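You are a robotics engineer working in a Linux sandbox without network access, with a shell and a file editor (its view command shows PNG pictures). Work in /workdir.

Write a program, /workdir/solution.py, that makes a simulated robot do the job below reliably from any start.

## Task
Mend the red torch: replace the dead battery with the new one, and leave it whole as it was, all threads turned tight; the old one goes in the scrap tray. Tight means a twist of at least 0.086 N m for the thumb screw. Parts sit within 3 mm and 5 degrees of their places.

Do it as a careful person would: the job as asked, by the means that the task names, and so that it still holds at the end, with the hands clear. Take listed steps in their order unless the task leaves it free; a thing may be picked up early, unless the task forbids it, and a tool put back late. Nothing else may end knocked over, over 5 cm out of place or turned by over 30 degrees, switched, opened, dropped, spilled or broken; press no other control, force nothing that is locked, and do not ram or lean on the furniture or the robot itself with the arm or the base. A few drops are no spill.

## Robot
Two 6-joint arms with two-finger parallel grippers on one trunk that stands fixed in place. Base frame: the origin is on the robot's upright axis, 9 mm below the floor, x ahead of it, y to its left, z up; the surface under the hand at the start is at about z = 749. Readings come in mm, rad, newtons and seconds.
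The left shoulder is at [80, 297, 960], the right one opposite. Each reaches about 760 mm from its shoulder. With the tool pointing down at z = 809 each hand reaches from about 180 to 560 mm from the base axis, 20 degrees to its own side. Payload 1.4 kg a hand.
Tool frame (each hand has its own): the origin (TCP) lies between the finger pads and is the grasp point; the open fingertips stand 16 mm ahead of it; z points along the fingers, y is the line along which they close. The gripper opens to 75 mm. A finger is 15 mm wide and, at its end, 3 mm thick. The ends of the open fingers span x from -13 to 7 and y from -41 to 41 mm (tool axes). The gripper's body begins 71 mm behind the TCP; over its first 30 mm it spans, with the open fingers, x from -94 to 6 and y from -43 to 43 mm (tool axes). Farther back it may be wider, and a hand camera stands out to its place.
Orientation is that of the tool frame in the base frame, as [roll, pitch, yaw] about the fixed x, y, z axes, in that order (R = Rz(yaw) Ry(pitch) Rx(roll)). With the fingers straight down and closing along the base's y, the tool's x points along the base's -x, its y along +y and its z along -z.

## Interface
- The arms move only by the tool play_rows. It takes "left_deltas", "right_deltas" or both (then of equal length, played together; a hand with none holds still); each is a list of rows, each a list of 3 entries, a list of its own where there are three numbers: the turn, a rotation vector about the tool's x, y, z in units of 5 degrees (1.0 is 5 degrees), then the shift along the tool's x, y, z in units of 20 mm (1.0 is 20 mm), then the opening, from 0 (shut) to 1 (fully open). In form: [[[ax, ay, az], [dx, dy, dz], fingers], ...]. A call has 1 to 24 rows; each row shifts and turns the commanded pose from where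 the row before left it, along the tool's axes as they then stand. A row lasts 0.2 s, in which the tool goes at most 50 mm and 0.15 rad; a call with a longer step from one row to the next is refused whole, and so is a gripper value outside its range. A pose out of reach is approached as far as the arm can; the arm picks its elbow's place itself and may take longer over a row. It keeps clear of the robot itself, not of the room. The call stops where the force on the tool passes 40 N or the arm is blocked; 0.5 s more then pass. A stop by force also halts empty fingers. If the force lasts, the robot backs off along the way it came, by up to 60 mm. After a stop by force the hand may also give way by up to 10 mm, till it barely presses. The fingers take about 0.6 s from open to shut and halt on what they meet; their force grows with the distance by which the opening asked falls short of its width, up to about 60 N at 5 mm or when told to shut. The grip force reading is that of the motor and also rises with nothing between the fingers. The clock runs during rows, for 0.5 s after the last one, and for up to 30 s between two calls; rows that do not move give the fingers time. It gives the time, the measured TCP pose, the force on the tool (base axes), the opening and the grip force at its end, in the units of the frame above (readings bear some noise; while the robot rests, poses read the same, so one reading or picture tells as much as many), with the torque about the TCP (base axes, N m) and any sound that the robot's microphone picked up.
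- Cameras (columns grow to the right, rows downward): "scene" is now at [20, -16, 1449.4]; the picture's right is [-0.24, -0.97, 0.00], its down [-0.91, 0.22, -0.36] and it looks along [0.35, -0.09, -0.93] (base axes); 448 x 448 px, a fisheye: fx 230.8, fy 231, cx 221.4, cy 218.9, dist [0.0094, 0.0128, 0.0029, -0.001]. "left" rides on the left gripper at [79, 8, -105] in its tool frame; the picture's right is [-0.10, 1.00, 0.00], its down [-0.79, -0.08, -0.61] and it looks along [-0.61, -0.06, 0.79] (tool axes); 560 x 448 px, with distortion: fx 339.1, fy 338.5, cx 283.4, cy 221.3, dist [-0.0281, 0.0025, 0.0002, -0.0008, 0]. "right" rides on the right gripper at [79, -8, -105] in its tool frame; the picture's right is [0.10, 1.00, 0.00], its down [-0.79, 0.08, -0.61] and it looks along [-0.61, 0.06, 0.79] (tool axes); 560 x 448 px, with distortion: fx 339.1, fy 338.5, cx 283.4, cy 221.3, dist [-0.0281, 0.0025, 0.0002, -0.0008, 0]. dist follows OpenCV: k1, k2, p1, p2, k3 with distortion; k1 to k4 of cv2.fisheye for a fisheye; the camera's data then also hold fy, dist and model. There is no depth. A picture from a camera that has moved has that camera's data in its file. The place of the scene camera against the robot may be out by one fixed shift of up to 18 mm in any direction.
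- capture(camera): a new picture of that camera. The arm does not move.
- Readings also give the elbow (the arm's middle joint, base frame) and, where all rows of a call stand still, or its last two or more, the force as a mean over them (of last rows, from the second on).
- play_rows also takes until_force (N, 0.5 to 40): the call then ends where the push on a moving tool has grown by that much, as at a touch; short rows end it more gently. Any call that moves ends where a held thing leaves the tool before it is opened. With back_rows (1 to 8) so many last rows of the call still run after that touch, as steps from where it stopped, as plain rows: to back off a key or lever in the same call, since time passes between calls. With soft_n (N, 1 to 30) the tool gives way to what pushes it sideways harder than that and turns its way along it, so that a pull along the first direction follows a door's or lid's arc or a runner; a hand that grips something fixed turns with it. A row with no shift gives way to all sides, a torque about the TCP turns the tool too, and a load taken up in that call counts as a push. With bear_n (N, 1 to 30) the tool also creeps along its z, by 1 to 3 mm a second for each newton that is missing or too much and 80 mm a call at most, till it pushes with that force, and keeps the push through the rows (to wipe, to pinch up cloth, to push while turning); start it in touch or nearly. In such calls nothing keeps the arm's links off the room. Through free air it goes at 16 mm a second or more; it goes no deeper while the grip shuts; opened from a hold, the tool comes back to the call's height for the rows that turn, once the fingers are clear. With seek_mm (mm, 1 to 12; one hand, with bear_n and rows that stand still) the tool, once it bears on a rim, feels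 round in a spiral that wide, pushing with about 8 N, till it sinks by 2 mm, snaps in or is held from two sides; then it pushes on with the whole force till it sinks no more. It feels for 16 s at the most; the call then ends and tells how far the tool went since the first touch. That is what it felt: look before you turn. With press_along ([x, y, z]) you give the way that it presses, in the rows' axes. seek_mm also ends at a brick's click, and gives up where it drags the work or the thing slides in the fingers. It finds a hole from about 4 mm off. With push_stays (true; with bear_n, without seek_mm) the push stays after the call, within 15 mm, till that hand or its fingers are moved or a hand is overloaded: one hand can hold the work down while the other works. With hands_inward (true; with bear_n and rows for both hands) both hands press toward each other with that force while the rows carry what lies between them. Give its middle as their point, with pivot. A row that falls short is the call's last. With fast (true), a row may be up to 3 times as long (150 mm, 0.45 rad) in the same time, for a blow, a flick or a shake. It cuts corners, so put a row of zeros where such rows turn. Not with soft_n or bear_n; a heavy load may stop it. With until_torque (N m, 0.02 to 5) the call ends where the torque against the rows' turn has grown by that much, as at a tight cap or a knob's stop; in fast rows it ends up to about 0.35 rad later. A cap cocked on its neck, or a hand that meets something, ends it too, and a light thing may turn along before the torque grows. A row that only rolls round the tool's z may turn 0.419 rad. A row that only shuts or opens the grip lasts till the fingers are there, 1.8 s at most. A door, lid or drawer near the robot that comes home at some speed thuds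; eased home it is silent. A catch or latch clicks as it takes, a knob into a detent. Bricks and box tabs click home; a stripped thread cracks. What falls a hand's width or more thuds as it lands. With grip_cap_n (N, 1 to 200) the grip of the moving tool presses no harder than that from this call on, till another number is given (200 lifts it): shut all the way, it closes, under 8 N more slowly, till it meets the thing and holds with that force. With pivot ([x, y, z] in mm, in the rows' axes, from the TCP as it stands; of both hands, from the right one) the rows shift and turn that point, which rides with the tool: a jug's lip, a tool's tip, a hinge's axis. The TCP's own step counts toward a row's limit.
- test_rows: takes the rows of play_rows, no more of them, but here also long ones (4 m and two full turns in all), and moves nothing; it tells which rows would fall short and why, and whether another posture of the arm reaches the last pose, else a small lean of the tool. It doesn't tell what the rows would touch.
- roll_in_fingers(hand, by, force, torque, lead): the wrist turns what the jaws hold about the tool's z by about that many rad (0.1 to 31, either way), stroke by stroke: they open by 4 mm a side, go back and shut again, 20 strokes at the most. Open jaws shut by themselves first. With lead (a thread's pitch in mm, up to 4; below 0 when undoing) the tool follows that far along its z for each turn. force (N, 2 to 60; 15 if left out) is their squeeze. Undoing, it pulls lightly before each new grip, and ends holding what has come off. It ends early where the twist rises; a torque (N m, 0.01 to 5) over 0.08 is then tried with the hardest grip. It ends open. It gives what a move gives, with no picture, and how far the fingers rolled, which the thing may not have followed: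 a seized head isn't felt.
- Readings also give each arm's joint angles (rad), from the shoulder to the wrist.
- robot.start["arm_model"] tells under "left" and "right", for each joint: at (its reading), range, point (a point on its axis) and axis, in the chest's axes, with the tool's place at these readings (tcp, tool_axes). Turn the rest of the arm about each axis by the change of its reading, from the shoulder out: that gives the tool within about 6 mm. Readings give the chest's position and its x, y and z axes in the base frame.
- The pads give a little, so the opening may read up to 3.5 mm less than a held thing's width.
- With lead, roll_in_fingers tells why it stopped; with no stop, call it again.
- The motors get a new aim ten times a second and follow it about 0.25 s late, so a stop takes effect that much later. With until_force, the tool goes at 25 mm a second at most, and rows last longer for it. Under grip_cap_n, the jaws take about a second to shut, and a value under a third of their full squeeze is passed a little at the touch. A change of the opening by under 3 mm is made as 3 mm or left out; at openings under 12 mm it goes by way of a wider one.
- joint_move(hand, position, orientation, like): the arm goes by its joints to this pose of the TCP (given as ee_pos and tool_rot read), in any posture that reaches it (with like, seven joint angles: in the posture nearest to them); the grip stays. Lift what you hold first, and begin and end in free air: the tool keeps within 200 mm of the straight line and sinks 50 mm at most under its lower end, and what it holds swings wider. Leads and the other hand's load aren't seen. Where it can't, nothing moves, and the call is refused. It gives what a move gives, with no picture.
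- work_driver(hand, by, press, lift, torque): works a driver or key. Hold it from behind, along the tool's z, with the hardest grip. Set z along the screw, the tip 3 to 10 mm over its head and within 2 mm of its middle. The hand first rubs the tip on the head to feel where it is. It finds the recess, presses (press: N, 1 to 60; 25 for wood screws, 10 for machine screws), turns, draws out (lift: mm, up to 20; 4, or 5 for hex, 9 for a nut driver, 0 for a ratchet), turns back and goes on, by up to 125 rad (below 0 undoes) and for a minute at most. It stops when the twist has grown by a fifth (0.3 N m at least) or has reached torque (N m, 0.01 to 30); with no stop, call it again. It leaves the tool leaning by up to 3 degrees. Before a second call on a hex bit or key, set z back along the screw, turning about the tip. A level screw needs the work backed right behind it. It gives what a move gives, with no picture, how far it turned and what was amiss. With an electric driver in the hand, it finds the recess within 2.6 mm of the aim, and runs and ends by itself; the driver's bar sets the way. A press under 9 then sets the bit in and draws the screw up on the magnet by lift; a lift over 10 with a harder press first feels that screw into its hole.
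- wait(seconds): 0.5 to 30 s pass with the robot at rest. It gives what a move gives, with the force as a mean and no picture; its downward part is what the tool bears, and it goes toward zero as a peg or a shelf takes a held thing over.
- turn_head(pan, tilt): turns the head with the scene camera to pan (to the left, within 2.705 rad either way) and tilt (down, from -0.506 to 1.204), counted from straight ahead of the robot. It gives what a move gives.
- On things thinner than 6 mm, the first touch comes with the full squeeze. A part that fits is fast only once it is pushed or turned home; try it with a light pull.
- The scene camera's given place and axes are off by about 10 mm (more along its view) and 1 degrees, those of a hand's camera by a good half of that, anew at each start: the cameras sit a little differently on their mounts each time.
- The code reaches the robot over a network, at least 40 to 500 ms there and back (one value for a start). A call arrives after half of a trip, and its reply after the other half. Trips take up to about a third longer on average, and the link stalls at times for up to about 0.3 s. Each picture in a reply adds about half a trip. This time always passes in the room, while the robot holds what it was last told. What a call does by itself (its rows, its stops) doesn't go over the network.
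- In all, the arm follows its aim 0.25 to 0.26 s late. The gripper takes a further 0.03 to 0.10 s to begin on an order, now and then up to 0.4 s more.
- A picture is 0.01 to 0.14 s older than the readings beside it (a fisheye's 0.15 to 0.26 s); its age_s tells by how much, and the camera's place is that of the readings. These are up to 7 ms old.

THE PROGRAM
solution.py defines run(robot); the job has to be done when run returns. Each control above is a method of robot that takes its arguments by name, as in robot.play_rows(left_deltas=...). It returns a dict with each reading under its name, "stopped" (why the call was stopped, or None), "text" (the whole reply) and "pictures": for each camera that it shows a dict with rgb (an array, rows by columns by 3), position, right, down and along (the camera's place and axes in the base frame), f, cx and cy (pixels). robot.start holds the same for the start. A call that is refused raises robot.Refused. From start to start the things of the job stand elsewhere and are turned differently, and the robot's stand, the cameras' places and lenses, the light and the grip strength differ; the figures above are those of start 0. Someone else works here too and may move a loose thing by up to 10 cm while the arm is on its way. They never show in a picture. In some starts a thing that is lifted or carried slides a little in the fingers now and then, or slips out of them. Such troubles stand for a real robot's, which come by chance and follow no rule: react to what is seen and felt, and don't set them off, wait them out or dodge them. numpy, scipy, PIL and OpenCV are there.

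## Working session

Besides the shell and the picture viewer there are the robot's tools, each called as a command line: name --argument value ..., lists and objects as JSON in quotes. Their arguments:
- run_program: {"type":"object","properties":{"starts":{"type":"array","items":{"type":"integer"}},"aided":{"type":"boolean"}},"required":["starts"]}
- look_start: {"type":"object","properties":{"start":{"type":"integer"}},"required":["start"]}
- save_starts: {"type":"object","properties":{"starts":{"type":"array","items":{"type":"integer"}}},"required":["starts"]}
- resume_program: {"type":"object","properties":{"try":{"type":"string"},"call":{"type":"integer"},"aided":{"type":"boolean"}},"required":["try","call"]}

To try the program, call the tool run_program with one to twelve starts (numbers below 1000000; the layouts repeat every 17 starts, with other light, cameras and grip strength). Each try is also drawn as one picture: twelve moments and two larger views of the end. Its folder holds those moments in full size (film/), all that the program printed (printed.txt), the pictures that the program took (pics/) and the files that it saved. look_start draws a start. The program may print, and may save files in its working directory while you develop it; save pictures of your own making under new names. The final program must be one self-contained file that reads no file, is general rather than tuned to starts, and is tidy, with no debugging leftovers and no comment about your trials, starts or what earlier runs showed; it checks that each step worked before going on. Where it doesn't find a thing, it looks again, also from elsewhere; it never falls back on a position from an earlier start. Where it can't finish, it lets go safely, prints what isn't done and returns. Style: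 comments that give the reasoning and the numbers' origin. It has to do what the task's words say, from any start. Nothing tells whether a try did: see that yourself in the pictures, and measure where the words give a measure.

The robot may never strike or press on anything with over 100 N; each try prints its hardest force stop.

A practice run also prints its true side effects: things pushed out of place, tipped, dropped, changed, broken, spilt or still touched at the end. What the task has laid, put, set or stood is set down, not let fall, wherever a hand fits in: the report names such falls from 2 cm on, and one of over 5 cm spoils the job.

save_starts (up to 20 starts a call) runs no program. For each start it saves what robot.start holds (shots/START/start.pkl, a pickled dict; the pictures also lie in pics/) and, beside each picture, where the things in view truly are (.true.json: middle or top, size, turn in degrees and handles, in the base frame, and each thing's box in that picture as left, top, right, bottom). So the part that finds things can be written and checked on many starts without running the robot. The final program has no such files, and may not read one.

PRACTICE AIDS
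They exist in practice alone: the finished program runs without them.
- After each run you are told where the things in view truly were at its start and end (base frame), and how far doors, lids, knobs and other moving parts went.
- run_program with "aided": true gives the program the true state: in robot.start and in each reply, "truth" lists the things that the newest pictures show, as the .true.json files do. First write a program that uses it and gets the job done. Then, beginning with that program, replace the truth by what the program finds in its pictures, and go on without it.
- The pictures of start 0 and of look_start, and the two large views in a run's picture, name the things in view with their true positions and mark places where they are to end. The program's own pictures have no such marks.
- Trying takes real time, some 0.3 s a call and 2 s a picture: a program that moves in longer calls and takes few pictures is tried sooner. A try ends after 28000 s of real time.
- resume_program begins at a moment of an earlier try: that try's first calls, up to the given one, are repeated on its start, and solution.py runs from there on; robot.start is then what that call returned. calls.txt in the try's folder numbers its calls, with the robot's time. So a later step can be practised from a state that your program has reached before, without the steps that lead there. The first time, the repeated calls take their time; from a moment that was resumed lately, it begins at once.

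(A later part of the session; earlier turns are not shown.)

```bash
cd /workdir && cat src/25_models.py src/30_pictures.py
```

```text
# ---------------------------------------------------------------------------------------------
# The gripper and the things of the job. Dimensions were measured from many-view pictures.
# ---------------------------------------------------------------------------------------------

BOTH = np.array([-1.0, 1.0])
TIP = 16.0  # the fingertips stand this far ahead of the TCP


def camera_mount(hand):
    """The stated place of a hand camera in its tool frame."""
    s = SIDE[hand]
    right, along = unit(np.array([-0.0978 * s, 0.9952, 0])), unit(np.array([-0.6091, -0.0598 * s, 0.7908]))
    T = shift(79.26, 7.03, -103.7) if hand == "left" else shift(79.62, -7.62, -104.95)
    T[:3, :3] = Rotation.from_matrix(np.c_[right, np.cross(along, right), along]).as_matrix()
    return T


def finger(with_rack):
    """One finger, its pad at y = 0 and its back toward +y. One of the two carries a rack on
    the camera's side."""
    kink = [(5.8, 0.33, -9.4), (-33.2, 0.9, -16.1), (-33.2, 5.9, -16.1), (6.87, 7.03, -12.4)]
    tip = [(x, y + t, z) for x, y, z in ((5.8, 0, 16), (-4.95, 0, 16), (-15.3, -0.2, 4)) for t in (0, 2.78)]
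    back = [(6.7, 22.73, -50.1), (4.7, 24.43, -60.7)] if with_rack else [(6.8, 24.62, -54.3), (6.9, 24.54, -62.4)]
    out = [Solid(tip + kink, DARK), Solid(kink + back + [(5.8, 1, -61), (-75, 3.5, -63), (-75, 23.5, -63)], DARK)]
    if with_rack:
        out += [box((1.57, 7.95), (-33, 22), (-64.82, -72), DARK), box((-20, 9), (-36.5, 26), (-66, -80), UNSURE, 0)]
    return out


@functools.lru_cache(maxsize=None)
def gripper(hand, opening, with_edges):
    solids = [box((-94, 0.18), 42.6 * BOTH, (-71.03, -110), DARK)]
    for s in (1, -1):
        solids += [Solid((f.points + [0, opening / 2 + 0.41, 0]) * [1, s, 1], f.colour, f.outline)
                   for f in finger(s == SIDE[hand])]
    if not with_edges:
        solids = [Solid(f.points + 0.5 * np.sign(f.points - f.points.mean(0)), UNSURE, 0) for f in solids]
    return Shape(solids)


# The torch's frame lies in the plane where its two halves meet, on its axis and half way along
# it: x toward the lens, y toward the handle, z up.
SPLIT = 40.0  # the height of that plane over the table


def arch(x, half_width, height, corner):
    a = np.linspace(0, np.pi / 2, 7)
    return [(x, s * (half_width - corner + corner * np.cos(t)), height - corner + corner * np.sin(t))
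            for s in BOTH for t in a] + [(x, s * half_width, 0) for s in BOTH]


def half_case():
    arches = [arch(-114, 27.96, 27.7, 11.7), arch(49.4, 27.96, 27.7, 11.7), arch(66.3, 31.3, 31.3, 31.3),
              arch(101, 38.7, 38.7, 38.7), arch(114, 38.6, 38.6, 38.6)]
    handle = ([(-100.5, 24), (-88, 24), (-86.1, 56), (-88.1, 67.5), (-98.2, 62.5)],
              [(-88.1, 56), (18.2, 56), (18.2, 67.5), (-88.1, 67.5)],
              [(33.5, 24), (49, 24), (24.2, 64.5), (18.2, 67.5), (14, 56)])
    return ([Solid(a + b, RED) for a, b in zip(arches, arches[1:])]
            + [prism(outline, (0, 8.95), RED) for outline in handle])


COVER = Shape(half_case() + [box((-32.27, 24.28), 15.23 * BOTH, (26.7, 27.8), PALE)]
              + [box(-36 + s * np.array([26.5, 29]), (56, 68), (0, 13), RED, 0) for s in BOTH])
BODY = Shape([Solid(s.points * [1, 1, -1], RED) for s in half_case()] + [box((16, 36), (-30, -20), (-12, -3), UNSURE, 0)])
CRADLE = Shape([box((-125.9, 44), 40.7 * BOTH, (-40, -24.1), WOOD, 1, 1), box((-125.9, -114.4), 29.5 * BOTH, (-24.1, -11.1), WOOD, 1, 1)]
               + [box(xs, (29.5 * s, 40.7 * s), (-24.1, -11.1), WOOD, 1, 1) for s in BOTH for xs in ((-125.9, -83.8), (5.9, 44))])
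SCREW = Shape([post(0, 0, 8.85, (36, 45), METAL, 1, 0.5), post(0, 0, 2, (0, 36), METAL, corners=12)])
CLIP = Shape([box(25.85 * BOTH, 8.85 * BOTH, (0, 21), DARK, 1, 0.5)])
BATTERY = Shape([box((-45.4, 33.1), 22.2 * BOTH, (0, 28.2), YELLOW, 1, 1), box((33.1, 45.5), 22.2 * BOTH, (0, 28.2), DARK)])
BLOCK = Shape([box(39.85 * BOTH, 14.86 * BOTH, (0, 29.3), WOOD, 1, 1)] + [post(25 * s, 0, 2.55, (28, 29.4), SHADE, 2, corners=16) for s in BOTH])
# ---------------------------------------------------------------------------------------------
# Pictures and their edges
# ---------------------------------------------------------------------------------------------

class Picture:
    """One picture with its lens, and for each pixel how well it fits each model colour."""

    def __init__(self, data):
        self.focal = np.array([data["f"], data.get("fy", data["f"])])
        self.centre = np.array([data["cx"], data["cy"]])
        self.dist = np.asarray(data["dist"], float)
        self.fisheye = data["model"] == "fisheye"
        self.stated = shift(*data["position"])
        self.stated[:3, :3] = Rotation.from_matrix(
            np.c_[data["right"], data["down"], data["along"]]).as_matrix()
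        rgb = np.asarray(data["rgb"], np.float32)
        self.size = np.array(rgb.shape[1::-1])
        if not self.fisheye:
            # The neutral grey gripper always fills the middle of the bottom rows.
            grey = np.median(rgb[-10:, 200:360].reshape(-1, 3), axis=0) + 4
            rgb = rgb * np.clip(grey.mean() / grey, 0.75, 1.35)
        self.rgb = cv2.GaussianBlur(rgb.astype(np.float32), (0, 0), 0.6)
        self.fits = self.colour_fits(self.rgb)

    @staticmethod
    def colour_fits(rgb):
        """Chroma is judged apart from brightness, since the arms shade the work. Typical
        (redness, yellowness): red case (0.55, 0), wood (0.14, 0.14), battery (0.07, 0.35)."""
        r, g, b = np.moveaxis(rgb, -1, 0)
        total = r + g + b + 30
        redness, yellowness = (r - g) / total, (g - b) / total
        neutral = ramp(redness, 0.3, 0.12) * ramp(yellowness, 0.15, 0.07)
        fits = np.ones((UNSURE + 1,) + r.shape, np.float32)
        fits[RED] = ramp(redness - np.maximum(yellowness, 0), 0.1, 0.28)
        fits[DARK] = neutral * ramp(total, 480, 300)
        fits[PALE] = ramp(redness, 0.25, 0.1) * ramp(yellowness, 0.25, 0.12) * ramp(total, 170, 320)
        fits[METAL] = ramp(redness, 0.4, 0.15) * ramp(yellowness, 0.14, 0.07)
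        fits[YELLOW] = ramp(yellowness - 0.5 * np.abs(redness), 0.11, 0.19)
        fits[WOOD] = (ramp(yellowness, 0.04, 0.09) * ramp(redness, 0.03, 0.08)
                      * (1 - fits[RED]) * (1 - fits[YELLOW]))
        return fits

    def project(self, X):
        xy = X[..., :2] / np.maximum(X[..., 2:], 1e-3)
        r2 = (xy ** 2).sum(-1, keepdims=True) + 1e-12
        k = self.dist
        if self.fisheye:
            a = np.arctan(np.sqrt(r2))
            xy = xy * a * np.polyval([*k[::-1], 1], a * a) / np.sqrt(r2)
        else:
            r2 = np.minimum(r2, 3)  # the polynomial only holds inside the picture
            tangential = np.array([k[3], k[2]])
            xy = (xy * (np.polyval([k[4], k[1], k[0], 1], r2) + 2 * (np.clip(xy, -2, 2) @ tangential)[..., None])
                  + r2 * tangential)
        return xy * self.focal + self.centre

    def rays(self, pixels):
        xy = ((np.asarray(pixels, float) - self.centre) / self.focal).reshape(-1, 1, 2)
        undistort = cv2.fisheye.undistortPoints if self.fisheye else cv2.undistortPoints
        xy = undistort(xy, np.eye(3), self.dist)[:, 0] if len(xy) else np.zeros((0, 2))
        return unit(np.c_[xy, np.ones(len(xy))])

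    def shows(self, pixels, margin=4):
        return ((pixels > margin) & (pixels < self.size - 1 - margin)).all(-1)

    def sample(self, pixels):
        return cv2.remap(self.rgb, pixels.astype(np.float32), None, cv2.INTER_LINEAR,
                         borderMode=cv2.BORDER_REPLICATE)


def edge_fit(inner, outer, rgb_in, rgb_out, fit_in, fit_out, inner_outside):
    """How well two colours on either side of an edge agree with the model's, from 0 to 1."""
    light_in, light_out = rgb_in.max(-1) + 8, rgb_out.max(-1) + 8
    contrast = ramp(norm(rgb_in - rgb_out) / (light_in + light_out), 0.02, 0.22)
    darker = np.isin(inner, (DARK, SHADE)).astype(int) - np.isin(outer, (DARK, SHADE))
    polarity = np.where(darker == 0, 1, ramp(darker * np.log(light_out / light_in), -0.1, 0.15))
    # Against an unknown background a strong colour must at least end at the edge.
    ends = np.where((outer == ANY) & np.isin(inner, (RED, YELLOW, WOOD)), 1 - 0.9 * inner_outside, 1)
    return contrast * polarity * ends * (0.05 + 0.95 * fit_in) * (0.15 + 0.85 * fit_out)


class Edges:
    """Points along the edges of one shape that a picture should show, and the picture's edges
    near each of them. 'scene' holds all that may hide them, the shape itself included."""

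    SIDE = 2.5  # px from an edge to where its blur has died out

    def __init__(self, picture, shape, T, scene, spacing=4.0):
        self.picture = picture
        i, j, face_a, face_b, solid = shape.edges.T
        facing = shape.planes[:, :3] @ inv(T)[:3, 3] + shape.planes[:, 3] > 0
        sharp = (shape.planes[face_a, :3] * shape.planes[face_b, :3]).sum(1) < 0.75
        weight = np.where(facing[face_a] != facing[face_b], shape.outline[solid],
                          shape.creases[solid] * (facing[face_a] & sharp))
        corners = apply(T, shape.points)
        weight = weight * (corners[i, 2] > 15) * (corners[j, 2] > 15)
        length = np.minimum(norm(picture.project(corners[i]) - picture.project(corners[j])), 900)
        ends = np.cumsum(length * (weight > 0))
        along = np.arange(spacing / 2, ends[-1], spacing)
        e = np.searchsorted(ends, along)
        share = ((ends[e] - along) / length[e])[:, None]
        points = shape.points[i[e]] * share + shape.points[j[e]] * (1 - share)
        X = apply(T, points)
        pixels = picture.project(X)
        tangent = unit(picture.project(X + 0.1 * unit(corners[j[e]] - corners[i[e]])) - pixels)
        across = np.c_[-tangent[:, 1], tangent[:, 0]]
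        outward = (shape.planes[face_a[e], :3] + shape.planes[face_b[e], :3]) @ T[:3, :3].T
        across *= np.where(((picture.project(X + 0.1 * outward) - pixels) * across).sum(1) < 0, -1, 1)[:, None]
        keep = np.flatnonzero(picture.shows(pixels))

        # Four rays across each edge tell whether it is hidden and what lies on its two sides.
        steps = np.array([-self.SIDE, -0.3, 0.3, self.SIDE])[:, None, None]
        rays = picture.rays((pixels[keep] + steps * across[keep]).reshape(-1, 2))
        distance, colour, normal = (a.reshape(4, len(keep), *a.shape[1:]) for a in cast(scene, rays))
        own = norm(X[keep])
        same_face = (normal[1] * normal[2]).sum(1) > 0.75
        slack = 1 + 0.002 * own / (np.abs((normal[1:3] * unit(X[keep])).sum(-1)) + 0.01)
        good = ((distance[1:3] > own - slack).all(0) & (colour[1] == shape.colour[solid[e[keep]]])
                & (colour[0] == colour[1]) & (colour[2] == colour[3]) & (colour[2] != UNSURE)
                & ~((colour[1] == colour[2]) & same_face & (distance[2] < own + 6)))
        keep = keep[good]
        self.inner, self.outer = colour[1, good], colour[2, good]
        self.points, self.pixels, self.across = points[keep], pixels[keep], across[keep]
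        # Between two faces of one colour an edge shows only by its shading.
        self.weight = weight[e[keep]] * np.where(self.inner == self.outer, 0.4, 1)
        self.source = i[e[keep]], j[e[keep]], share[keep]  #DEV

    def __len__(self):
        return len(self.points)

    def match(self, poses):
        """The mean agreement of the picture with these edges at each of many poses."""
        picture, out = self.picture, []
        for part in np.array_split(poses, 1 + len(poses) * len(self) // 200000):
            pixels = picture.project(self.points @ part[:, :3, :3].transpose(0, 2, 1) + part[:, None, :3, 3])
            (u0, v0), (u1, v1) = (
                np.moveaxis(np.clip(np.rint(pixels + s * self.across), 0, picture.size - 1).astype(int), -1, 0)
                for s in (-self.SIDE, self.SIDE))
            fit = edge_fit(self.inner, self.outer, picture.rgb[v0, u0], picture.rgb[v1, u1],
                           picture.fits[self.inner, v0, u0], picture.fits[self.outer, v1, u1],
                           picture.fits[self.inner, v1, u1])
            out.append(fit @ self.weight / (self.weight.sum() + 1e-9))
        return np.concatenate(out)

    def search(self, reach):
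        """Keeps the best four picture edges within 'reach' px of each point."""
        self.offsets = self.scores = np.zeros((len(self), 4))
        if not len(self):
            return self
        steps = np.arange(-reach - 3, reach + 3.1, 0.5)
        line = self.pixels[:, None] + steps[:, None] * self.across[:, None]
        tangent = (self.across[:, ::-1] * [1, -1])[:, None]
        rgb = sum(self.picture.sample(line + t * tangent) for t in (-1.2, 0, 1.2)) / 3
        slope = np.zeros(rgb.shape[:2])
        slope[:, 2:-2] = norm(rgb[:, 4:] - rgb[:, :-4])
        fits, rows = Picture.colour_fits(rgb), np.arange(len(self))
        inner, outer = fits[self.inner, rows], fits[self.outer, rows]
        before, here, after = slope[:, 4:-6], slope[:, 5:-5], slope[:, 6:-4]
        score = edge_fit(self.inner[:, None], self.outer[:, None], rgb[:, :-10], rgb[:, 10:],
                         inner[:, :-10], outer[:, 10:], inner[:, 10:])
        # A real edge has most of its step within 2 px; a shadow's or a highlight's is softer.
        score *= ramp(here / (norm(rgb[:, 10:] - rgb[:, :-10]) + 1e-6), 0.38, 0.5)
        score *= (here > before) & (here >= after)
        peak = steps[5:-5] + 0.25 * np.clip((after - before) / (2 * here - before - after + 1e-9), -1, 1)
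        best = np.argsort(-score * (1 - 0.5 * np.abs(steps[5:-5]) / reach), axis=1)[:, :4]
        self.offsets, self.scores = peak[rows[:, None], best], score[rows[:, None], best]
        return self

    def residuals(self, T, width):
        """For the shape at T: each point's distance in px from its likeliest picture edge, how
        far that edge is trusted, and how the distance changes with T @ from_vector(v)."""
        X = apply(T, self.points)
        pixels = self.picture.project(X)
        misses = ((pixels - self.pixels) * self.across).sum(1)[:, None] - self.offsets
        trust = self.scores / (1 + (misses / width) ** 2) ** 2
        rows, best = np.arange(len(self)), trust.argmax(1)
        gradient = np.stack([((self.picture.project(X + 0.01 * axis) - pixels) * self.across).sum(1) * 100
                             for axis in T[:3, :3].T], axis=1)
        return misses[rows, best], trust[rows, best], np.c_[gradient, np.cross(self.points, gradient) * DEG]

    def agreement(self, T):
        """The share of the points that have a fitting picture edge within 1.2 px."""
        miss, trust, _ = self.residuals(T, 2.0)
        return float(self.weight @ ((np.abs(miss) < 1.2) & (trust > 0.12)) / (self.weight.sum() + 1e-9))
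```

```bash
cd /workdir && cat src/40_belief.py src/50_arms.py
```

```text
# ---------------------------------------------------------------------------------------------
# What the robot believes: one Kalman filter over its own errors and the poses of the things
# ---------------------------------------------------------------------------------------------

def adjoint(T):
    """Carries a small motion (mm, degrees) from the frame T to the frame that T is given in."""
    A = np.zeros((6, 6))
    A[:3, :3] = A[3:, 3:] = T[:3, :3]
    A[:3, 3:] = np.cross(T[:3, 3], T[:3, :3].T).T * DEG
    return A


def spread(mm, degrees):
    return np.r_[np.broadcast_to(mm, 3), np.broadcast_to(degrees, 3)].astype(float)


class Belief:
    """A tree of frames with one joint covariance. A hand's frame hangs on its arm, whose true
    joint angles are the read ones plus an offset and a sag under the hand's weight. Every
    picture therefore also calibrates the arm that took it."""

    PLAY = spread(0.6, 0.18)  # what that arm model leaves over: backlash and reading noise
    MODEL_ERROR = np.diag(spread(0.15, 0.15) ** 2)  # no number of edge points tells a pose better

    def __init__(self):
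        self.value, self.parent, self.index, self.shape = {}, {}, {}, {}
        self.cov = np.zeros((0, 0))
        self.read, self.opening = {}, {}
        for hand in SIDE:
            self.put(hand + " base", np.eye(4), spread(6, 0.3))
            self.put(hand + " offsets", np.zeros(6), [0.7, 0.7, 1.2, 2, 2, 2.5])
            self.put(hand + " sag", np.array([0, 0, 0.1, 0.6, 0.6, 0]), [0, 0.1, 0.15, 0.4, 0.4, 0])
            self.put(hand, np.eye(4), self.PLAY)
            self.put(hand + " camera", camera_mount(hand), spread([3.5, 3.5, 6], 0.35), hand)

    def put(self, name, value, sigma, parent=None):
        """Forgets all about a frame and starts it anew."""
        if name not in self.index:
            self.index[name] = slice(len(self.cov), len(self.cov) + 6)
            self.cov = np.pad(self.cov, (0, 6))
        self.value[name], self.parent[name] = value, parent
        self.cov[self.index[name]] = self.cov[:, self.index[name]] = 0
        self.loosen(name, sigma)

    def loosen(self, name, sigma):
        i = self.index[name]
        self.cov[i, i] += np.diag(np.square(sigma) + 1e-6)

    def attach(self, name, parent, sigma):
        self.put(name, self.pose(name, parent), sigma, parent)

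    def take_reading(self, hand, T, opening):
        step = to_vector(inv(self.read.get(hand, T)) @ T)
        way = norm(step[:3]) + 3 * norm(step[3:])
        if way > 0.05:
            # The play found at one place holds less the farther the hand goes from there.
            kept, i = 0.85 * np.exp(-way / 120), self.index[hand]
            self.value[hand] = from_vector(kept * to_vector(self.value[hand]))
            self.cov[i] *= kept
            self.cov[:, i] *= kept
            self.loosen(hand, self.PLAY * np.sqrt(1 - kept ** 2))
        self.read[hand], self.opening[hand] = T, opening

    def arm(self, hand, read):
        """Where the tool is when its pose reads so, before play, and the Jacobian of that."""
        q = inverse(hand, read)
        nominal, points, axes = forward(hand, q)
        # The hand's weight, some 13 N, acts about 35 mm below the wrist.
        moment = (np.cross(apply(read, WRIST + [0, 0, 35]) - points, -0.013 * UP) * axes).sum(1)
        T, points, axes = forward(hand, q + self.value[hand + " offsets"] + self.value[hand + " sag"] * moment)
        base, J = self.locate(hand + " base")
        twists = adjoint(base) @ np.c_[np.cross(points, axes) * DEG, axes].T
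        J[:, self.index[hand + " offsets"]] = twists
        J[:, self.index[hand + " sag"]] = twists * moment
        return base @ T @ inv(nominal) @ read, J

    def locate(self, name):
        """A frame's pose in the base frame, and how it moves there with the filter's state."""
        if name is None:
            return np.eye(4), np.zeros((6, len(self.cov)))
        T, J = self.arm(name, self.read[name]) if name in SIDE else self.locate(self.parent[name])
        T = T @ self.value[name]
        J[:, self.index[name]] = adjoint(T)
        return T, J

    def pose(self, name, frame=None):
        return inv(self.locate(frame)[0]) @ self.locate(name)[0]

    def relative(self, name, frame):
        """The pose in another frame, and its Jacobian in the thing's own axes."""
        (T, J), (F, JF) = self.locate(name), self.locate(frame)
        return inv(F) @ T, adjoint(inv(T)) @ (J - JF)

    def sigma(self, name, frame):
        J = self.relative(name, frame)[1]
        return np.sqrt(np.diag(J @ self.cov @ J.T))

    def reading_for(self, hand, T):
        """The pose to command so that the tool truly gets to T."""
        read = T
        for _ in range(3):
            read = read @ inv(self.arm(hand, read)[0] @ self.value[hand]) @ T
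        return read

    def scene(self, camera, without=()):
        view = inv(self.pose(camera))
        out = [(shape, view @ self.pose(name)) for name, shape in self.shape.items() if name not in without]
        for hand in SIDE:
            if hand not in without:
                out.append((gripper(hand, round(self.opening[hand]), False), view @ self.pose(hand)))
        return out

    def fit(self, picture, names, enough=0.45, shapes=None):
        """Fits the named things to a picture. Returns the share of their edges that it shows,
        and learns from it only if that is enough."""
        shapes = shapes or [self.shape[name] for name in names]
        poses, jacobians = zip(*(self.relative(name, picture.camera) for name in names))
        others = self.scene(picture.camera, names)
        # Only the things' poses before the camera matter here: they are searched in whitened
        # coordinates z, and the rest of the state follows by its correlation with them.
        J = np.vstack(jacobians)
        root = np.linalg.cholesky(J @ self.cov @ J.T + 1e-6 * np.eye(len(J)))
        roots = np.split(root, len(names))

        def placed(z):
            return [T @ from_vector(L @ z) for T, L in zip(poses, roots)]

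        def edges(z, spacing):
            own = list(zip(shapes, placed(z)))
            return [Edges(picture, shape, T, own + others, spacing) for shape, T in own]

        z = np.zeros(len(J))
        found = edges(z, 4.0)
        count = sum(map(len, found))
        if count < 8:
            return 0.0
        z = self.coarse_search(edges(z, max(2.0, count / 50)), poses, roots)
        for reach, widths in ((7, (5, 3, 2, 1.5)), (4, (1.5, 1, 1))):
            found = [e.search(reach) for e in edges(z, 4.0 if count > 150 else 2.5)]
            for width in widths:
                information, pull = np.eye(len(z)), z.copy()
                for e, T, L in zip(found, placed(z), roots):
                    miss, trust, slope = e.residuals(T, width)
                    weighted = slope.T * trust * e.weight
                    soften = np.linalg.inv(np.eye(6) + weighted @ slope @ self.MODEL_ERROR)
                    information += L.T @ soften @ weighted @ slope @ L
                    pull += L.T @ soften @ weighted @ miss
                z = z - np.linalg.solve(information, pull)
        weights = [e.weight.sum() + 1e-9 for e in found]
        share = float(np.average([e.agreement(T) for e, T in zip(found, placed(z))], weights=weights))
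        dev_fit(self, picture, names, found, placed(z), root @ z, z, share, enough)  #DEV
        if share >= enough:
            gain = np.linalg.solve(root, J @ self.cov).T
            self.cov = self.cov - gain @ (np.eye(len(z)) - np.linalg.inv(information)) @ gain.T
            self.cov = (self.cov + self.cov.T) / 2
            self.correct(gain @ z)
            # A large correction is not quite linear: a second step lands on the fitted poses.
            rest = [to_vector(inv(self.pose(name, picture.camera)) @ T) for name, T in zip(names, placed(z))]
            self.correct(gain @ np.linalg.solve(root.T @ root + 0.01 * np.eye(len(z)), root.T @ np.concatenate(rest)))
        return share

    def correct(self, step):
        for name, i in self.index.items():
            old = self.value[name]
            self.value[name] = old + step[i] if old.ndim == 1 else old @ from_vector(step[i])

    @staticmethod
    def coarse_search(found, poses, roots):
        """Tries poses drawn from the prior, then ever closer round the best of them."""
        size = roots[0].shape[1]
        blur = max(np.percentile(norm(e.search(1).residuals(T, 1)[2] @ L), 80)
                   for e, T, L in zip(found, poses, roots) if len(e))
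        if blur < 2:
            return np.zeros(size)
        random, best, step = np.random.default_rng(0), np.zeros((1, size)), 1.2
        total = sum(e.weight.sum() for e in found)
        draws = int(np.clip(30 * blur ** 2, 400, 4000))
        while step * blur > 0.8:
            tries = np.vstack([best, best[np.arange(draws) % len(best)] + step * random.normal(size=(draws, size))])
            score = -0.003 * norm(tries) ** 2
            for e, T, L in zip(found, poses, roots):
                moves = np.tile(np.eye(4), (len(tries), 1, 1))
                moves[:, :3, 3] = tries @ L[:3].T
                moves[:, :3, :3] = Rotation.from_rotvec(tries @ L[3:].T * DEG).as_matrix()
                score = score + e.match(T @ moves) * e.weight.sum() / total
            best, step, draws = tries[np.argsort(-score)[:12]], step * 0.55, 500
        return best[0]
# ---------------------------------------------------------------------------------------------
# Moving the arms
# ---------------------------------------------------------------------------------------------

class Trouble(Exception):
    """A step did not work out."""


def between(A, B, share):
    """A pose on the straight way from A to B."""
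    T = A @ from_vector(np.r_[0, 0, 0, to_vector(inv(A) @ B)[3:] * share])
    T[:3, 3] += (B[:3, 3] - A[:3, 3]) * share
    return T


def raised(T, height):
    return shift(0, 0, height) @ T


class Arm:
    """One arm. Poses handed to it are true ones; it commands what has to be read there."""

    def __init__(self, rig, hand):
        self.rig, self.hand, self.belief = rig, hand, rig.belief
        self.command = self.read  # rows count from the last commanded pose
        self.jaws = FULL_OPENING

    @property
    def read(self):
        return self.belief.read[self.hand]

    @property
    def pose(self):
        return self.belief.pose(self.hand)

    @property
    def opening(self):
        return self.belief.opening[self.hand]

    @property
    def force(self):
        return np.array(self.rig.readings[self.hand + "_wrist_force"])

    def room(self, *poses):
        return min(joint_room(self.hand, self.belief.reading_for(self.hand, T)) for T in poses)

    def play(self, steps, **options):
        """Plays rows through a list of (commanded pose, opening), and returns the last reply."""
        mm, degrees = (140, 25) if options.get("fast") else (48, 8.5)  # just under a row's limits
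        starts = [self.command] + [T for T, _ in steps]
        steps = [(P, jaws) for start, (T, jaws) in zip(starts, steps) for P in self.line(T, mm, degrees, start)]
        if min(joint_room(self.hand, T) for T, _ in steps) < min(joint_room(self.hand, self.command) - 0.5, 0):
            raise Trouble(f"the way is beyond the {self.hand} arm's joints")
        for first in range(0, len(steps), 24):
            rows, last = [], self.command
            for T, jaws in steps[first:first + 24]:
                v = to_vector(inv(last) @ T).round(5)
                rows.append([(v[3:] / 5).tolist(), (v[:3] / 20).tolist(), float(jaws) / FULL_OPENING])
                last = T
            self.asked = last  #DEV
            reply = self.rig.call("play_rows", **{self.hand + "_deltas": rows}, **options)
            self.command, self.jaws = last, jaws
            if "out of reach" in reply["text"]:
                self.command = self.read
                raise Trouble(f"the {self.hand} arm fell short")
            if reply["stopped"] or "bear_n" in options or "soft_n" in options:
                self.command = self.read  # such calls leave the command where the tool has got to
            if reply["stopped"]:
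                break
        return reply

    def line(self, goal, mm=30.0, degrees=7.0, start=None):
        """Commanded poses along the straight way to the commanded pose 'goal'."""
        start = self.command if start is None else start
        v = to_vector(inv(start) @ goal)
        n = int(max(norm(v[:3]) / mm, norm(v[3:]) / degrees)) + 1
        return [between(start, goal, (k + 1) / n) for k in range(n)]

    def move(self, T, mm=30.0, jaws=None, **options):
        jaws = self.jaws if jaws is None else jaws
        return self.play([(P, jaws) for P in self.line(self.belief.reading_for(self.hand, T), mm)], **options)

    def swing(self, T, jaws=None):
        """To T with all joints turning evenly, which stays within their ranges."""
        a, b = inverse(self.hand, self.command), inverse(self.hand, self.belief.reading_for(self.hand, T))
        way = [forward(self.hand, a + (b - a) * s)[0] for s in np.linspace(0, 1, 21)]
        steps = np.array([to_vector(inv(A) @ B) for A, B in zip(way, way[1:])])
        n = int(20 * max(norm(steps[:, :3]).max() / 35, norm(steps[:, 3:]).max() / 7.5)) + 1
        jaws = self.jaws if jaws is None else jaws
        return self.play([(forward(self.hand, a + (b - a) * (k + 1) / n)[0], jaws) for k in range(n)])

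    def settle(self, T, within=0.5, tries=5):
        """The soft joints stop short of their command, so it is shifted by what is missing."""
        for _ in range(tries):
            miss = to_vector(inv(self.pose) @ T)
            if norm(miss[:3]) < within and norm(miss[3:]) < 0.7:
                break
            self.play([(P, self.jaws) for P in self.line(self.command @ from_vector(miss))])

    def grip(self, jaws, force=None):
        options = {} if force is None else {"grip_cap_n": force}
        return self.play([(self.command, jaws)] * 2, **options)

    def look(self):
        return self.rig.picture(self.hand)


class Rig:
    """The robot with its latest readings and its belief."""

    def __init__(self, robot):
        self.robot, self.readings, self.belief = robot, {}, Belief()
        self.note(robot.start)
        self.left, self.right = Arm(self, "left"), Arm(self, "right")

    def note(self, reply):
        self.readings.update(reply)
        for hand in SIDE:
            T = shift(*self.readings[hand + "_ee_pos"])
            T[:3, :3] = Rotation.from_euler("xyz", self.readings[hand + "_tool_rot"]).as_matrix()
            self.belief.take_reading(hand, T, self.readings[hand + "_opening"])

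    def call(self, control, **arguments):
        reply = getattr(self.robot, control)(**arguments)
        self.note(reply)
        dev_call(self, control, arguments, reply)  #DEV
        return reply

    def picture(self, camera):
        picture = Picture(self.call("capture", camera=camera)["pictures"][camera])
        picture.camera = camera + " camera"
        return picture
```

```bash
cd /workdir && cat dev/build.py dev/hooks.py dev/x0.py; echo ------; sed -n '/^def main/,$p' dev/x.py; echo -----; cat dev/ba.py
```

```text
"""build.py final | build.py script.py [run call]"""
import sys,glob,pickle,base64,re
parts=[open(f).read().rstrip('\n')+'\n' for f in sorted(glob.glob('/workdir/src/*.py'))]
s='\n\n'.join(parts)
if sys.argv[1]=='final':
    s=''.join(l for l in s.splitlines(True) if not l.rstrip().endswith('#DEV'))
else:
    s+='\n'+open('/workdir/dev/hooks.py').read()
    r=None
    if len(sys.argv)>2:
        d=glob.glob(f'/workdir/runs/{sys.argv[2]}*')[0];n=int(sys.argv[3]);r=(n,base64.b64encode(pickle.load(open(d+'/snaps.pkl','rb'))[n]).decode())
    s+=f'RESUME={r!r}\n'+open(sys.argv[1]).read()
open('/workdir/solution.py','w').write(s)
compile(s,'solution.py','exec')
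# development hooks
import pickle, os, base64, zlib, traceback, time
np.set_printoptions(precision=2, suppress=True, linewidth=200)
class DEV:
    log=[]; n=0; verbose=True; truth={}; fits=[]; snaps={}; raw=None; draw=True; out='.'; t0=time.time()
def dev_truth(reply):
    for t in reply.get('truth') or []:
        if 'centre' in t: DEV.truth[t['name']]=t
def dev_state(b):
    return pickle.dumps(dict(value=b.value,parent=b.parent,index=b.index,cov=b.cov.astype('f8'),read=b.read,opening=b.opening,
        shape={n:[k for k,v in globals().items() if v is s][0] for n,s in b.shape.items()}))
def dev_restore(b,blob):
    d=pickle.loads(blob);d['shape']={n:globals()[k] for n,k in d['shape'].items()};b.__dict__.update(d)
def dev_call(rig,control,k,o):
    DEV.n+=1;dev_truth(o);o=dict(o);o['n']=DEV.n
    if control=='capture':
        DEV.raw=o['pictures'][k['camera']]['rgb'];DEV.rawn=DEV.n;o['belief']=zlib.compress(dev_state(rig.belief));DEV.im=None
    DEV.log.append((control,k,o))
    if control=='capture' or not DEV.verbose: return
    hs=[h for h in SIDE if h+'_deltas' in k or k.get('hand')==h] or ['left']
    for h in hs:
        a=getattr(rig,h);b=rig.belief;F='table' if 'table' in b.value else None;T=b.pose(h,F);R=b.pose(F)[:3,:3];r=rig.readings
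        e=Rotation.from_matrix((T@turn('y',180))[:3,:3]).as_euler('ZYX',degrees=True)*[1,-1,1]
        f=lambda v,d=1:' '.join(f'{x:.{d}f}' for x in v)
        extra={a:b for a,b in o.items() if not a.startswith(('left','right','chest','head','clock','text','pictures','truth','stopped in','stops so')) and b is not None and a!='n'}
        opt=' '.join(f'{a}={b}' for a,b in k.items() if not a.endswith('deltas') and a!='hand')
        print(f"{DEV.n} t{r['clock']:.0f}/{time.time()-DEV.t0:.0f} {h[0].upper()}{len(k.get(h+'_deltas',[])) or control} {opt} p[{f(T[:3,3])}] r[{f(e)}] lag[{f(R.T@(a.read[:3,3]-getattr(a,'asked',a.command)[:3,3]))}] F[{f(R.T@a.force,0)}] M[{f(R.T@r[h+'_moment'],2)}] o{r[h+'_opening']} g{r[h+'_grip_force']}",extra or '')
def dev_fit(b,pic,names,found,poses,d,z,share,enough):
    if DEV.verbose: print(f"   fit {pic.camera[0]} {share:.2f}{'' if share>=enough else ' NO'} z{norm(z):.1f}",'; '.join(f"{n} {e.agreement(T):.2f}/{len(e)} {np.round(x,1)}" for n,e,T,x in zip(names,found,poses,d.reshape(-1,6))))
    if not DEV.draw: return
    s=2
    if not hasattr(pic,'im'): pic.im=cv2.resize(np.clip(255*(np.maximum(pic.rgb[...,::-1],0)/255.)**.8,0,255).astype(np.uint8),None,fx=s,fy=s,interpolation=cv2.INTER_CUBIC);pic.n=DEV.n
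    for E,T in zip(found,poses):
        if not len(E): continue
        r,t,_=E.residuals(T,2.);u=(pic.project(apply(T,E.points))+.5)*s-.5
        for a,m,c in zip(u,r,t):
            cv2.circle(pic.im,tuple(np.rint(a*16).astype(int)),16,(255,0,255) if share<enough else (0,255,0) if abs(m)<.6 and c>.12 else (0,255,255) if abs(m)<1.2 and c>.12 else (255,128,0),-1,cv2.LINE_AA,4)
    cv2.imwrite(f'{DEV.out}/fit_{pic.n:04d}.jpg',pic.im if pic.fisheye else pic.im[::-1,::-1])
def dev_save():
    pickle.dump(DEV.log,open('log.pkl','wb'));pickle.dump(DEV.snaps,open('snaps.pkl','wb'))
def dev_snap(rig,tag='',extra=None):
    if DEV.n in DEV.snaps: return
    DEV.snaps[DEV.n]=zlib.compress(pickle.dumps((dev_state(rig.belief),{h:{k:v for k,v in getattr(rig,h).__dict__.items() if k not in('rig','belief')} for h in SIDE},rig.readings|{'pictures':{}},extra)))
    print('== SNAP',DEV.n,tag)
def dev_resume(rig):
    if not RESUME: return None
    st,arms,readings,extra=pickle.loads(zlib.decompress(base64.b64decode(RESUME[1])));DEV.n=RESUME[0]
    dev_restore(rig.belief,st)
    for h in SIDE: getattr(rig,h).__dict__.update(arms[h])
    return extra
def dev_show(rig,*names):
    b=rig.belief
    for n in names: print('   ',n,'in',b.parent[n],to_vector(b.value[n]) if b.value[n].ndim==2 else b.value[n],'+-',np.sqrt(np.diag(b.cov))[b.index[n]])
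def dev_true(rig):
    for t in rig.readings.get('truth',[]):
        if 'centre' in t and not t['name'].startswith(('brown','leaf','scrap')):
            T=inv(DEV.torch)@shift(*t['centre']);print('    true',t['name'],T[:3,3].round(1),t.get('size'),'yaw',round(wrap(t.get('yaw',0)-yaw_of(DEV.torch))),'tilt',t.get('tilt'),np.array(t.get('foot_top_z',[0,0]))-DEV.torch[2,3])
def viewpose(arm,target,yaw,pitch,dist,up=0.25,roll=0):
    T=pointing(yaw,pitch,roll);C=T@camera_mount(arm.hand)
    return shift(*(target-apply(C,unit(np.array([0,-up,1]))*dist)))@T
def setup(rig):
    b=rig.belief;t=DEV.truth['case cover']
    T=shift(*t['centre'][:2],t['foot_top_z'][0])@turn('z',t['yaw'])@shift(0,-14.5,-40)
    b.put('table',T,spread(3,[.05,.05,1]))
    def add(n,s,T,sig,par): b.put(n,T,sig,par);b.shape[n]=s
    add('cradle',CRADLE,shift(0,0,40),spread(0.01,0.01),'table')
    add('body',BODY,shift(0,0,40),spread([.7,.7,.1],[.2,.1,.4]),'table')
    add('cover',COVER,np.eye(4),spread(.1,.1),'body')
    add('clip',CLIP,shift(-36,62,-8),spread(.3,.3),'body')
    add('screw0',SCREW,shift(-102,0,-4.9),spread(.2,.1),'body');add('screw1',SCREW,shift(40,0,-4.9),spread(.2,.1),'body')
    add('block',BLOCK,shift(-209,95,0),spread([5,5,.1],[0,0,3]),'table')
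    DEV.torch=T
    for h in SIDE:
        pic=Picture(rig.robot.start['pictures'][h]);pic.camera=h+' camera'
        b.fit(pic,[h],shapes=[gripper(h,b.opening[h],True)])
def run(robot):
    rig=Rig(robot);dev_truth(robot.start);DEV.log.append(('start',{},dict(robot.start)))
    try:
        if RESUME: DEV.torch=dev_resume(rig)
        else: setup(rig)
        main(rig,rig.belief,rig.left,rig.right)
    finally: dev_snap(rig,'end',DEV.torch);dev_save()
def snap(rig,t=''): dev_snap(rig,t,DEV.torch)
def tr(rig,*names):
    for t in rig.readings.get('truth',[]):
        if 'centre' in t and any(n in t['name'] for n in names):
            T=inv(DEV.torch)@shift(*t['centre']);print('    true',t['name'],T[:3,3].round(1),t.get('size'),'yaw',round(wrap(t.get('yaw',0)-yaw_of(DEV.torch))),'tilt',t.get('tilt'),np.array(t.get('foot_top_z',[0,0]))-DEV.torch[2,3])
def see(rig,b,L,s):
    b.loosen('body',spread([2,1,.1],[.5,.1,.5]));b.loosen(s,spread([.1,.1,1.5],[.2,.2,0]))
    v=DEV.verbose;DEV.verbose=False;pic=L.look();sh=b.fit(pic,['cover','body','cradle','clip',s]);DEV.verbose=v
    print('   seen',round(sh,2),to_vector(b.value['body']),to_vector(b.value[s]));tr(rig,'screw')
def yawrange(arm,G,m=6):
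    A=np.arange(-200,280,4.);ok=np.array([arm.room(G(a))>m for a in A]);best=(0,0);i=0
    for k,g in itertools.groupby(ok):
        n=len(list(g))
        if k and n>best[1]-best[0]: best=(i,i+n)
        i+=n
    return A[best[0]],A[best[1]-1]
def survey(rig,b,L,target,views,names,dist=190):
    for yaw,pitch,roll in views:
        V=b.pose('table')@viewpose(L,np.array(target,float),yaw,pitch,dist,roll=roll)
        z=(inv(b.pose('table'))@V)[2,3]
        if z<115: V=raised(V,115-z)
        if L.room(V)<3: print('skip',yaw,pitch,roll);continue
        v=DEV.verbose;DEV.verbose=False
        L.swing(V);pic=L.look();print('view',DEV.n,[round(b.fit(pic,n),2) for n in names]);DEV.verbose=v
VIEWS=[(0,-20,0),(40,0,0),(90,-15,0),(90,20,0),(135,5,0),(0,20,0),(-45,0,0),(-80,15,0),(-80,-15,0)]
------
def main(rig,b,L,R):
    H=lambda h,back=0: b.pose('body')@shift(25,-17,14+h)@pointing(100,58)@turn('z',90)@shift(0,0,-TIP-back)
    print(R.room(H(30,50)),R.room(H(0)),R.room(H(-40)))
    R.swing(H(40,60),0);pic=R.look();b.fit(pic,['body','cradle'])
    R.move(H(12));pic=R.look();b.fit(pic,['body','cradle']);R.settle(H(6),1,2);R.look();L.look()
    R.move(H(-30),5);R.look();snap(rig,'held')
    C=lambda h,p=0: b.pose('body')@shift(-33,0,h)@pointing(0,p)@shift(0,0,-TIP)
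    for h in range(5,65,5):
        L.move(C(h),3)
        if h%10==0: L.look();tr(rig,'dead','body')
        if DEV.truth.get('torch body',{'centre':[0,0,0]})['centre'][2]>790: return
    snap(rig,'battery out')
-----
"""development: fit shape parameters and camera poses to many pictures"""
import sys,pickle,glob,os,json,numpy as np
for f in ('10_geometry','20_shapes','30_pictures'): exec(open(f'/workdir/src/{f}.py').read())
np.set_printoptions(precision=2,suppress=True,linewidth=170)
def toolpose(o,h):
    T=shift(*o[h+'_ee_pos']);T[:3,:3]=Rotation.from_euler('xyz',o[h+'_tool_rot']).as_matrix();return T
class V: pass
def mkview(pic,h,last,i,run=''):
    v=V();v.pic=Picture(pic);v.raw=pic['rgb'];v.h=h;v.i=i;v.run=run;v.last={k:x for k,x in last.items() if k!='pictures'}
    if h!='scene':
        v.tool=toolpose(last,h);v.q=np.delete(last[h+'_joint angles'],2);v.open=last[h+'_opening']
    return v
def load(run,start=False,only=None):
    L=pickle.load(open(f'/workdir/{run}/log.pkl','rb'));last={};out=[]
    for i,(n,k,o) in enumerate(L):
        last={**last,**o}
        if only is not None and i not in only: continue
        if n=='capture' or start:
            for h,p in o.get('pictures',{}).items(): out.append(mkview(p,h,last,i,run))
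    return out
class P(dict):
    """parameters: p(name, initial, sigma)"""
    def __init__(s): s.sig={};s.mean={};s.used=set()
    def __call__(s,n,v=0.,sig=2.):
        if n not in s.sig: s.setdefault(n,float(v));s.mean[n]=float(v);s.sig[n]=sig
        s.used.add(n);return s[n]
    def vec(s,n,v,sig):
        sig=np.broadcast_to(sig,len(v))
        return np.array([s(f'{n}.{i}',a,b) if b>0 else a for i,(a,b) in enumerate(zip(v,sig))],float)
    def pose(s,n,t,r): return from_vector(s.vec(n,[0]*6,np.r_[np.broadcast_to(t,3),np.broadcast_to(r,3)]))
    def track(s,f,*a):
        s.used=set();r=f(s,*a);return r,sorted(s.used)
    def show(s,skip=('v',),only=None):
        g={}
        for n in s.sig:
            if not n.startswith(skip) and (only is None or n.startswith(only)): g.setdefault(n.split('.')[0],[]).append('%.2f'%s[n]+('?' if s.sd.get(n,9)>0.5*s.sig[n] else ''))
        print('; '.join(k+' '+','.join(v) for k,v in g.items()))
    def save(s,f): json.dump(dict(s),open(f,'w'))
    def load(s,f,skip=()):
        if os.path.exists(f): s.update({k:v for k,v in json.load(open(f)).items() if not (skip and k.startswith(skip))})
        return s
def adjust(p,shapes,scenef,views,reach,widths,spacing=4,free=None):
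    """shapes: name -> f(p) list of solids; scenef(p,view) -> list of (shape name, T cam<-shape)"""
    S={};dep={}
    for n,f in shapes.items():
        so,dep[n]=p.track(f);S[n]=Shape(so)
    for v in views:
        sc,v.dep=p.track(scenef,v);v.scene=[(S[n],T) for n,T in sc];v.names=[n for n,T in sc]
        v.E=[Edges(v.pic,s,T,v.scene,spacing).search(reach) for s,T in v.scene]
    names=[n for n in p.sig if free is None or n.startswith(free)];idx={n:i for i,n in enumerate(names)}
    pts=lambda n:np.vstack([s.points for s in shapes[n](p)])
    for w in widths:
        H=np.diag([1/p.sig[n]**2 for n in names]);g=np.array([(p[n]-p.mean[n])/p.sig[n]**2 for n in names])
        X={n:pts(n) for n in shapes};dX={}
        for n in shapes:
            dX[n]={}
            for k in dep[n]:
                if k in idx: p[k]+=1e-3;dX[n][k]=(pts(n)-X[n])*1e3;p[k]-=1e-3
        st=[]
        for v in views:
            sc=scenef(p,v);d={}
            for k in v.dep:
                if k in idx:
                    p[k]+=1e-3;d[k]=[];
                    for a,b in zip(sc,scenef(p,v)):
                        D=inv(a[1])@b[1];d[k].append(np.r_[D[:3,3],np.array([D[2,1],D[0,2],D[1,0]])/DEG]*1e3)
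                    p[k]-=1e-3
            for m,((n,T),E) in enumerate(zip(sc,v.E)):
                if not len(E): continue
                i,j,s=E.source;E.points=X[n][i]*s+X[n][j]*(1-s)
                r,t,J=E.residuals(T,w);W=t*E.weight/1.0**2
                cols={}
                for k in d: cols[k]=J@d[k][m]
                for k,D in dX[n].items(): cols[k]=cols.get(k,0)+((D[i]*s+D[j]*(1-s))*J[:,:3]).sum(1)
                st.append(np.c_[r,W,E.weight])
                if not cols: continue
                ii=[idx[k] for k in cols];A=np.array(list(cols.values())).T
                H[np.ix_(ii,ii)]+=A.T@(A*W[:,None]);g[ii]+=A.T@(W*r)
        dx=-np.linalg.solve(H,g)
        for n,x in zip(names,dx): p[n]+=x
    p.sd=dict(zip(names,np.sqrt(np.diag(np.linalg.inv(H)))))
    st=np.vstack(st);print('reach',reach,'n',len(st),'wrms %.3f'%np.sqrt((st[:,0]**2*st[:,1]).sum()/st[:,1].sum()),'meanW %.3f'%(st[:,1].sum()/st[:,2].sum()))
    for v in views: v.scene=[(S[n],T) for n,T in scenef(p,v)]
def coarse(p,shapes,scenef,v,keys,ranges,which=None):
    S={n:Shape(f(p)) for n,f in shapes.items()};sc=scenef(p,v);scene=[(S[n],T) for n,T in sc]
    G=np.array(list(itertools.product(*ranges)));x0=[p[k] for k in keys];poses=[]
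    for g in G:
        for k,a,b in zip(keys,x0,g): p[k]=a+b
        poses.append([T for n,T in scenef(p,v)])
    poses=np.array(poses);tot=0;w=0
    for m,(s,T) in enumerate(scene):
        if which and sc[m][0] not in which: continue
        E=Edges(v.pic,s,T,scene,8)
        if len(E): tot=tot+E.match(poses[:,m])*E.weight.sum();w+=E.weight.sum()
    b=np.argmax(tot)
    for k,a,x in zip(keys,x0,G[b]): p[k]=a+(x if w else 0)
    return G[b],np.max(tot)/max(w,1e-9)
def draw(v,s=2,crop=None,g=0.8,rot=True):
    x0,y0,x1,y1=crop or (0,0,*v.pic.size)
    im=cv2.resize((255*(v.raw[y0:y1,x0:x1,::-1]/255.)**g).astype(np.uint8),None,fx=s,fy=s,interpolation=cv2.INTER_CUBIC)
    for E,(sh,T) in zip(v.E,v.scene):
        if not len(E): continue
        r,t,_=E.residuals(T,2.);u=(v.pic.project(apply(T,E.points))-[x0,y0]+.5)*s-.5
        for a,b,c in zip(u,r,t):
            cv2.circle(im,tuple(np.rint(a*16).astype(int)),12 if s<2 else 18,(0,255,0) if abs(b)<.6 and c>.12 else (0,255,255) if abs(b)<1.5 and c>.1 else (255,128,0),-1,cv2.LINE_AA,4)
    if rot: im=im[::-1,::-1].copy()
    cv2.putText(im,f'{v.run[-8:]} {v.i}{v.h[0]}',(3,12),0,0.45,(0,255,255),1)
    return im
def tile(L,c,f='/workdir/dev/m.png'):
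    H=max(i.shape[0] for i in L);W=max(i.shape[1] for i in L)
    L=[cv2.copyMakeBorder(i,0,H-i.shape[0],0,W-i.shape[1],0) for i in L]
    while len(L)%c: L.append(L[0]*0)
    cv2.imwrite(f,np.vstack([np.hstack(L[i:i+c]) for i in range(0,len(L),c)]))
```

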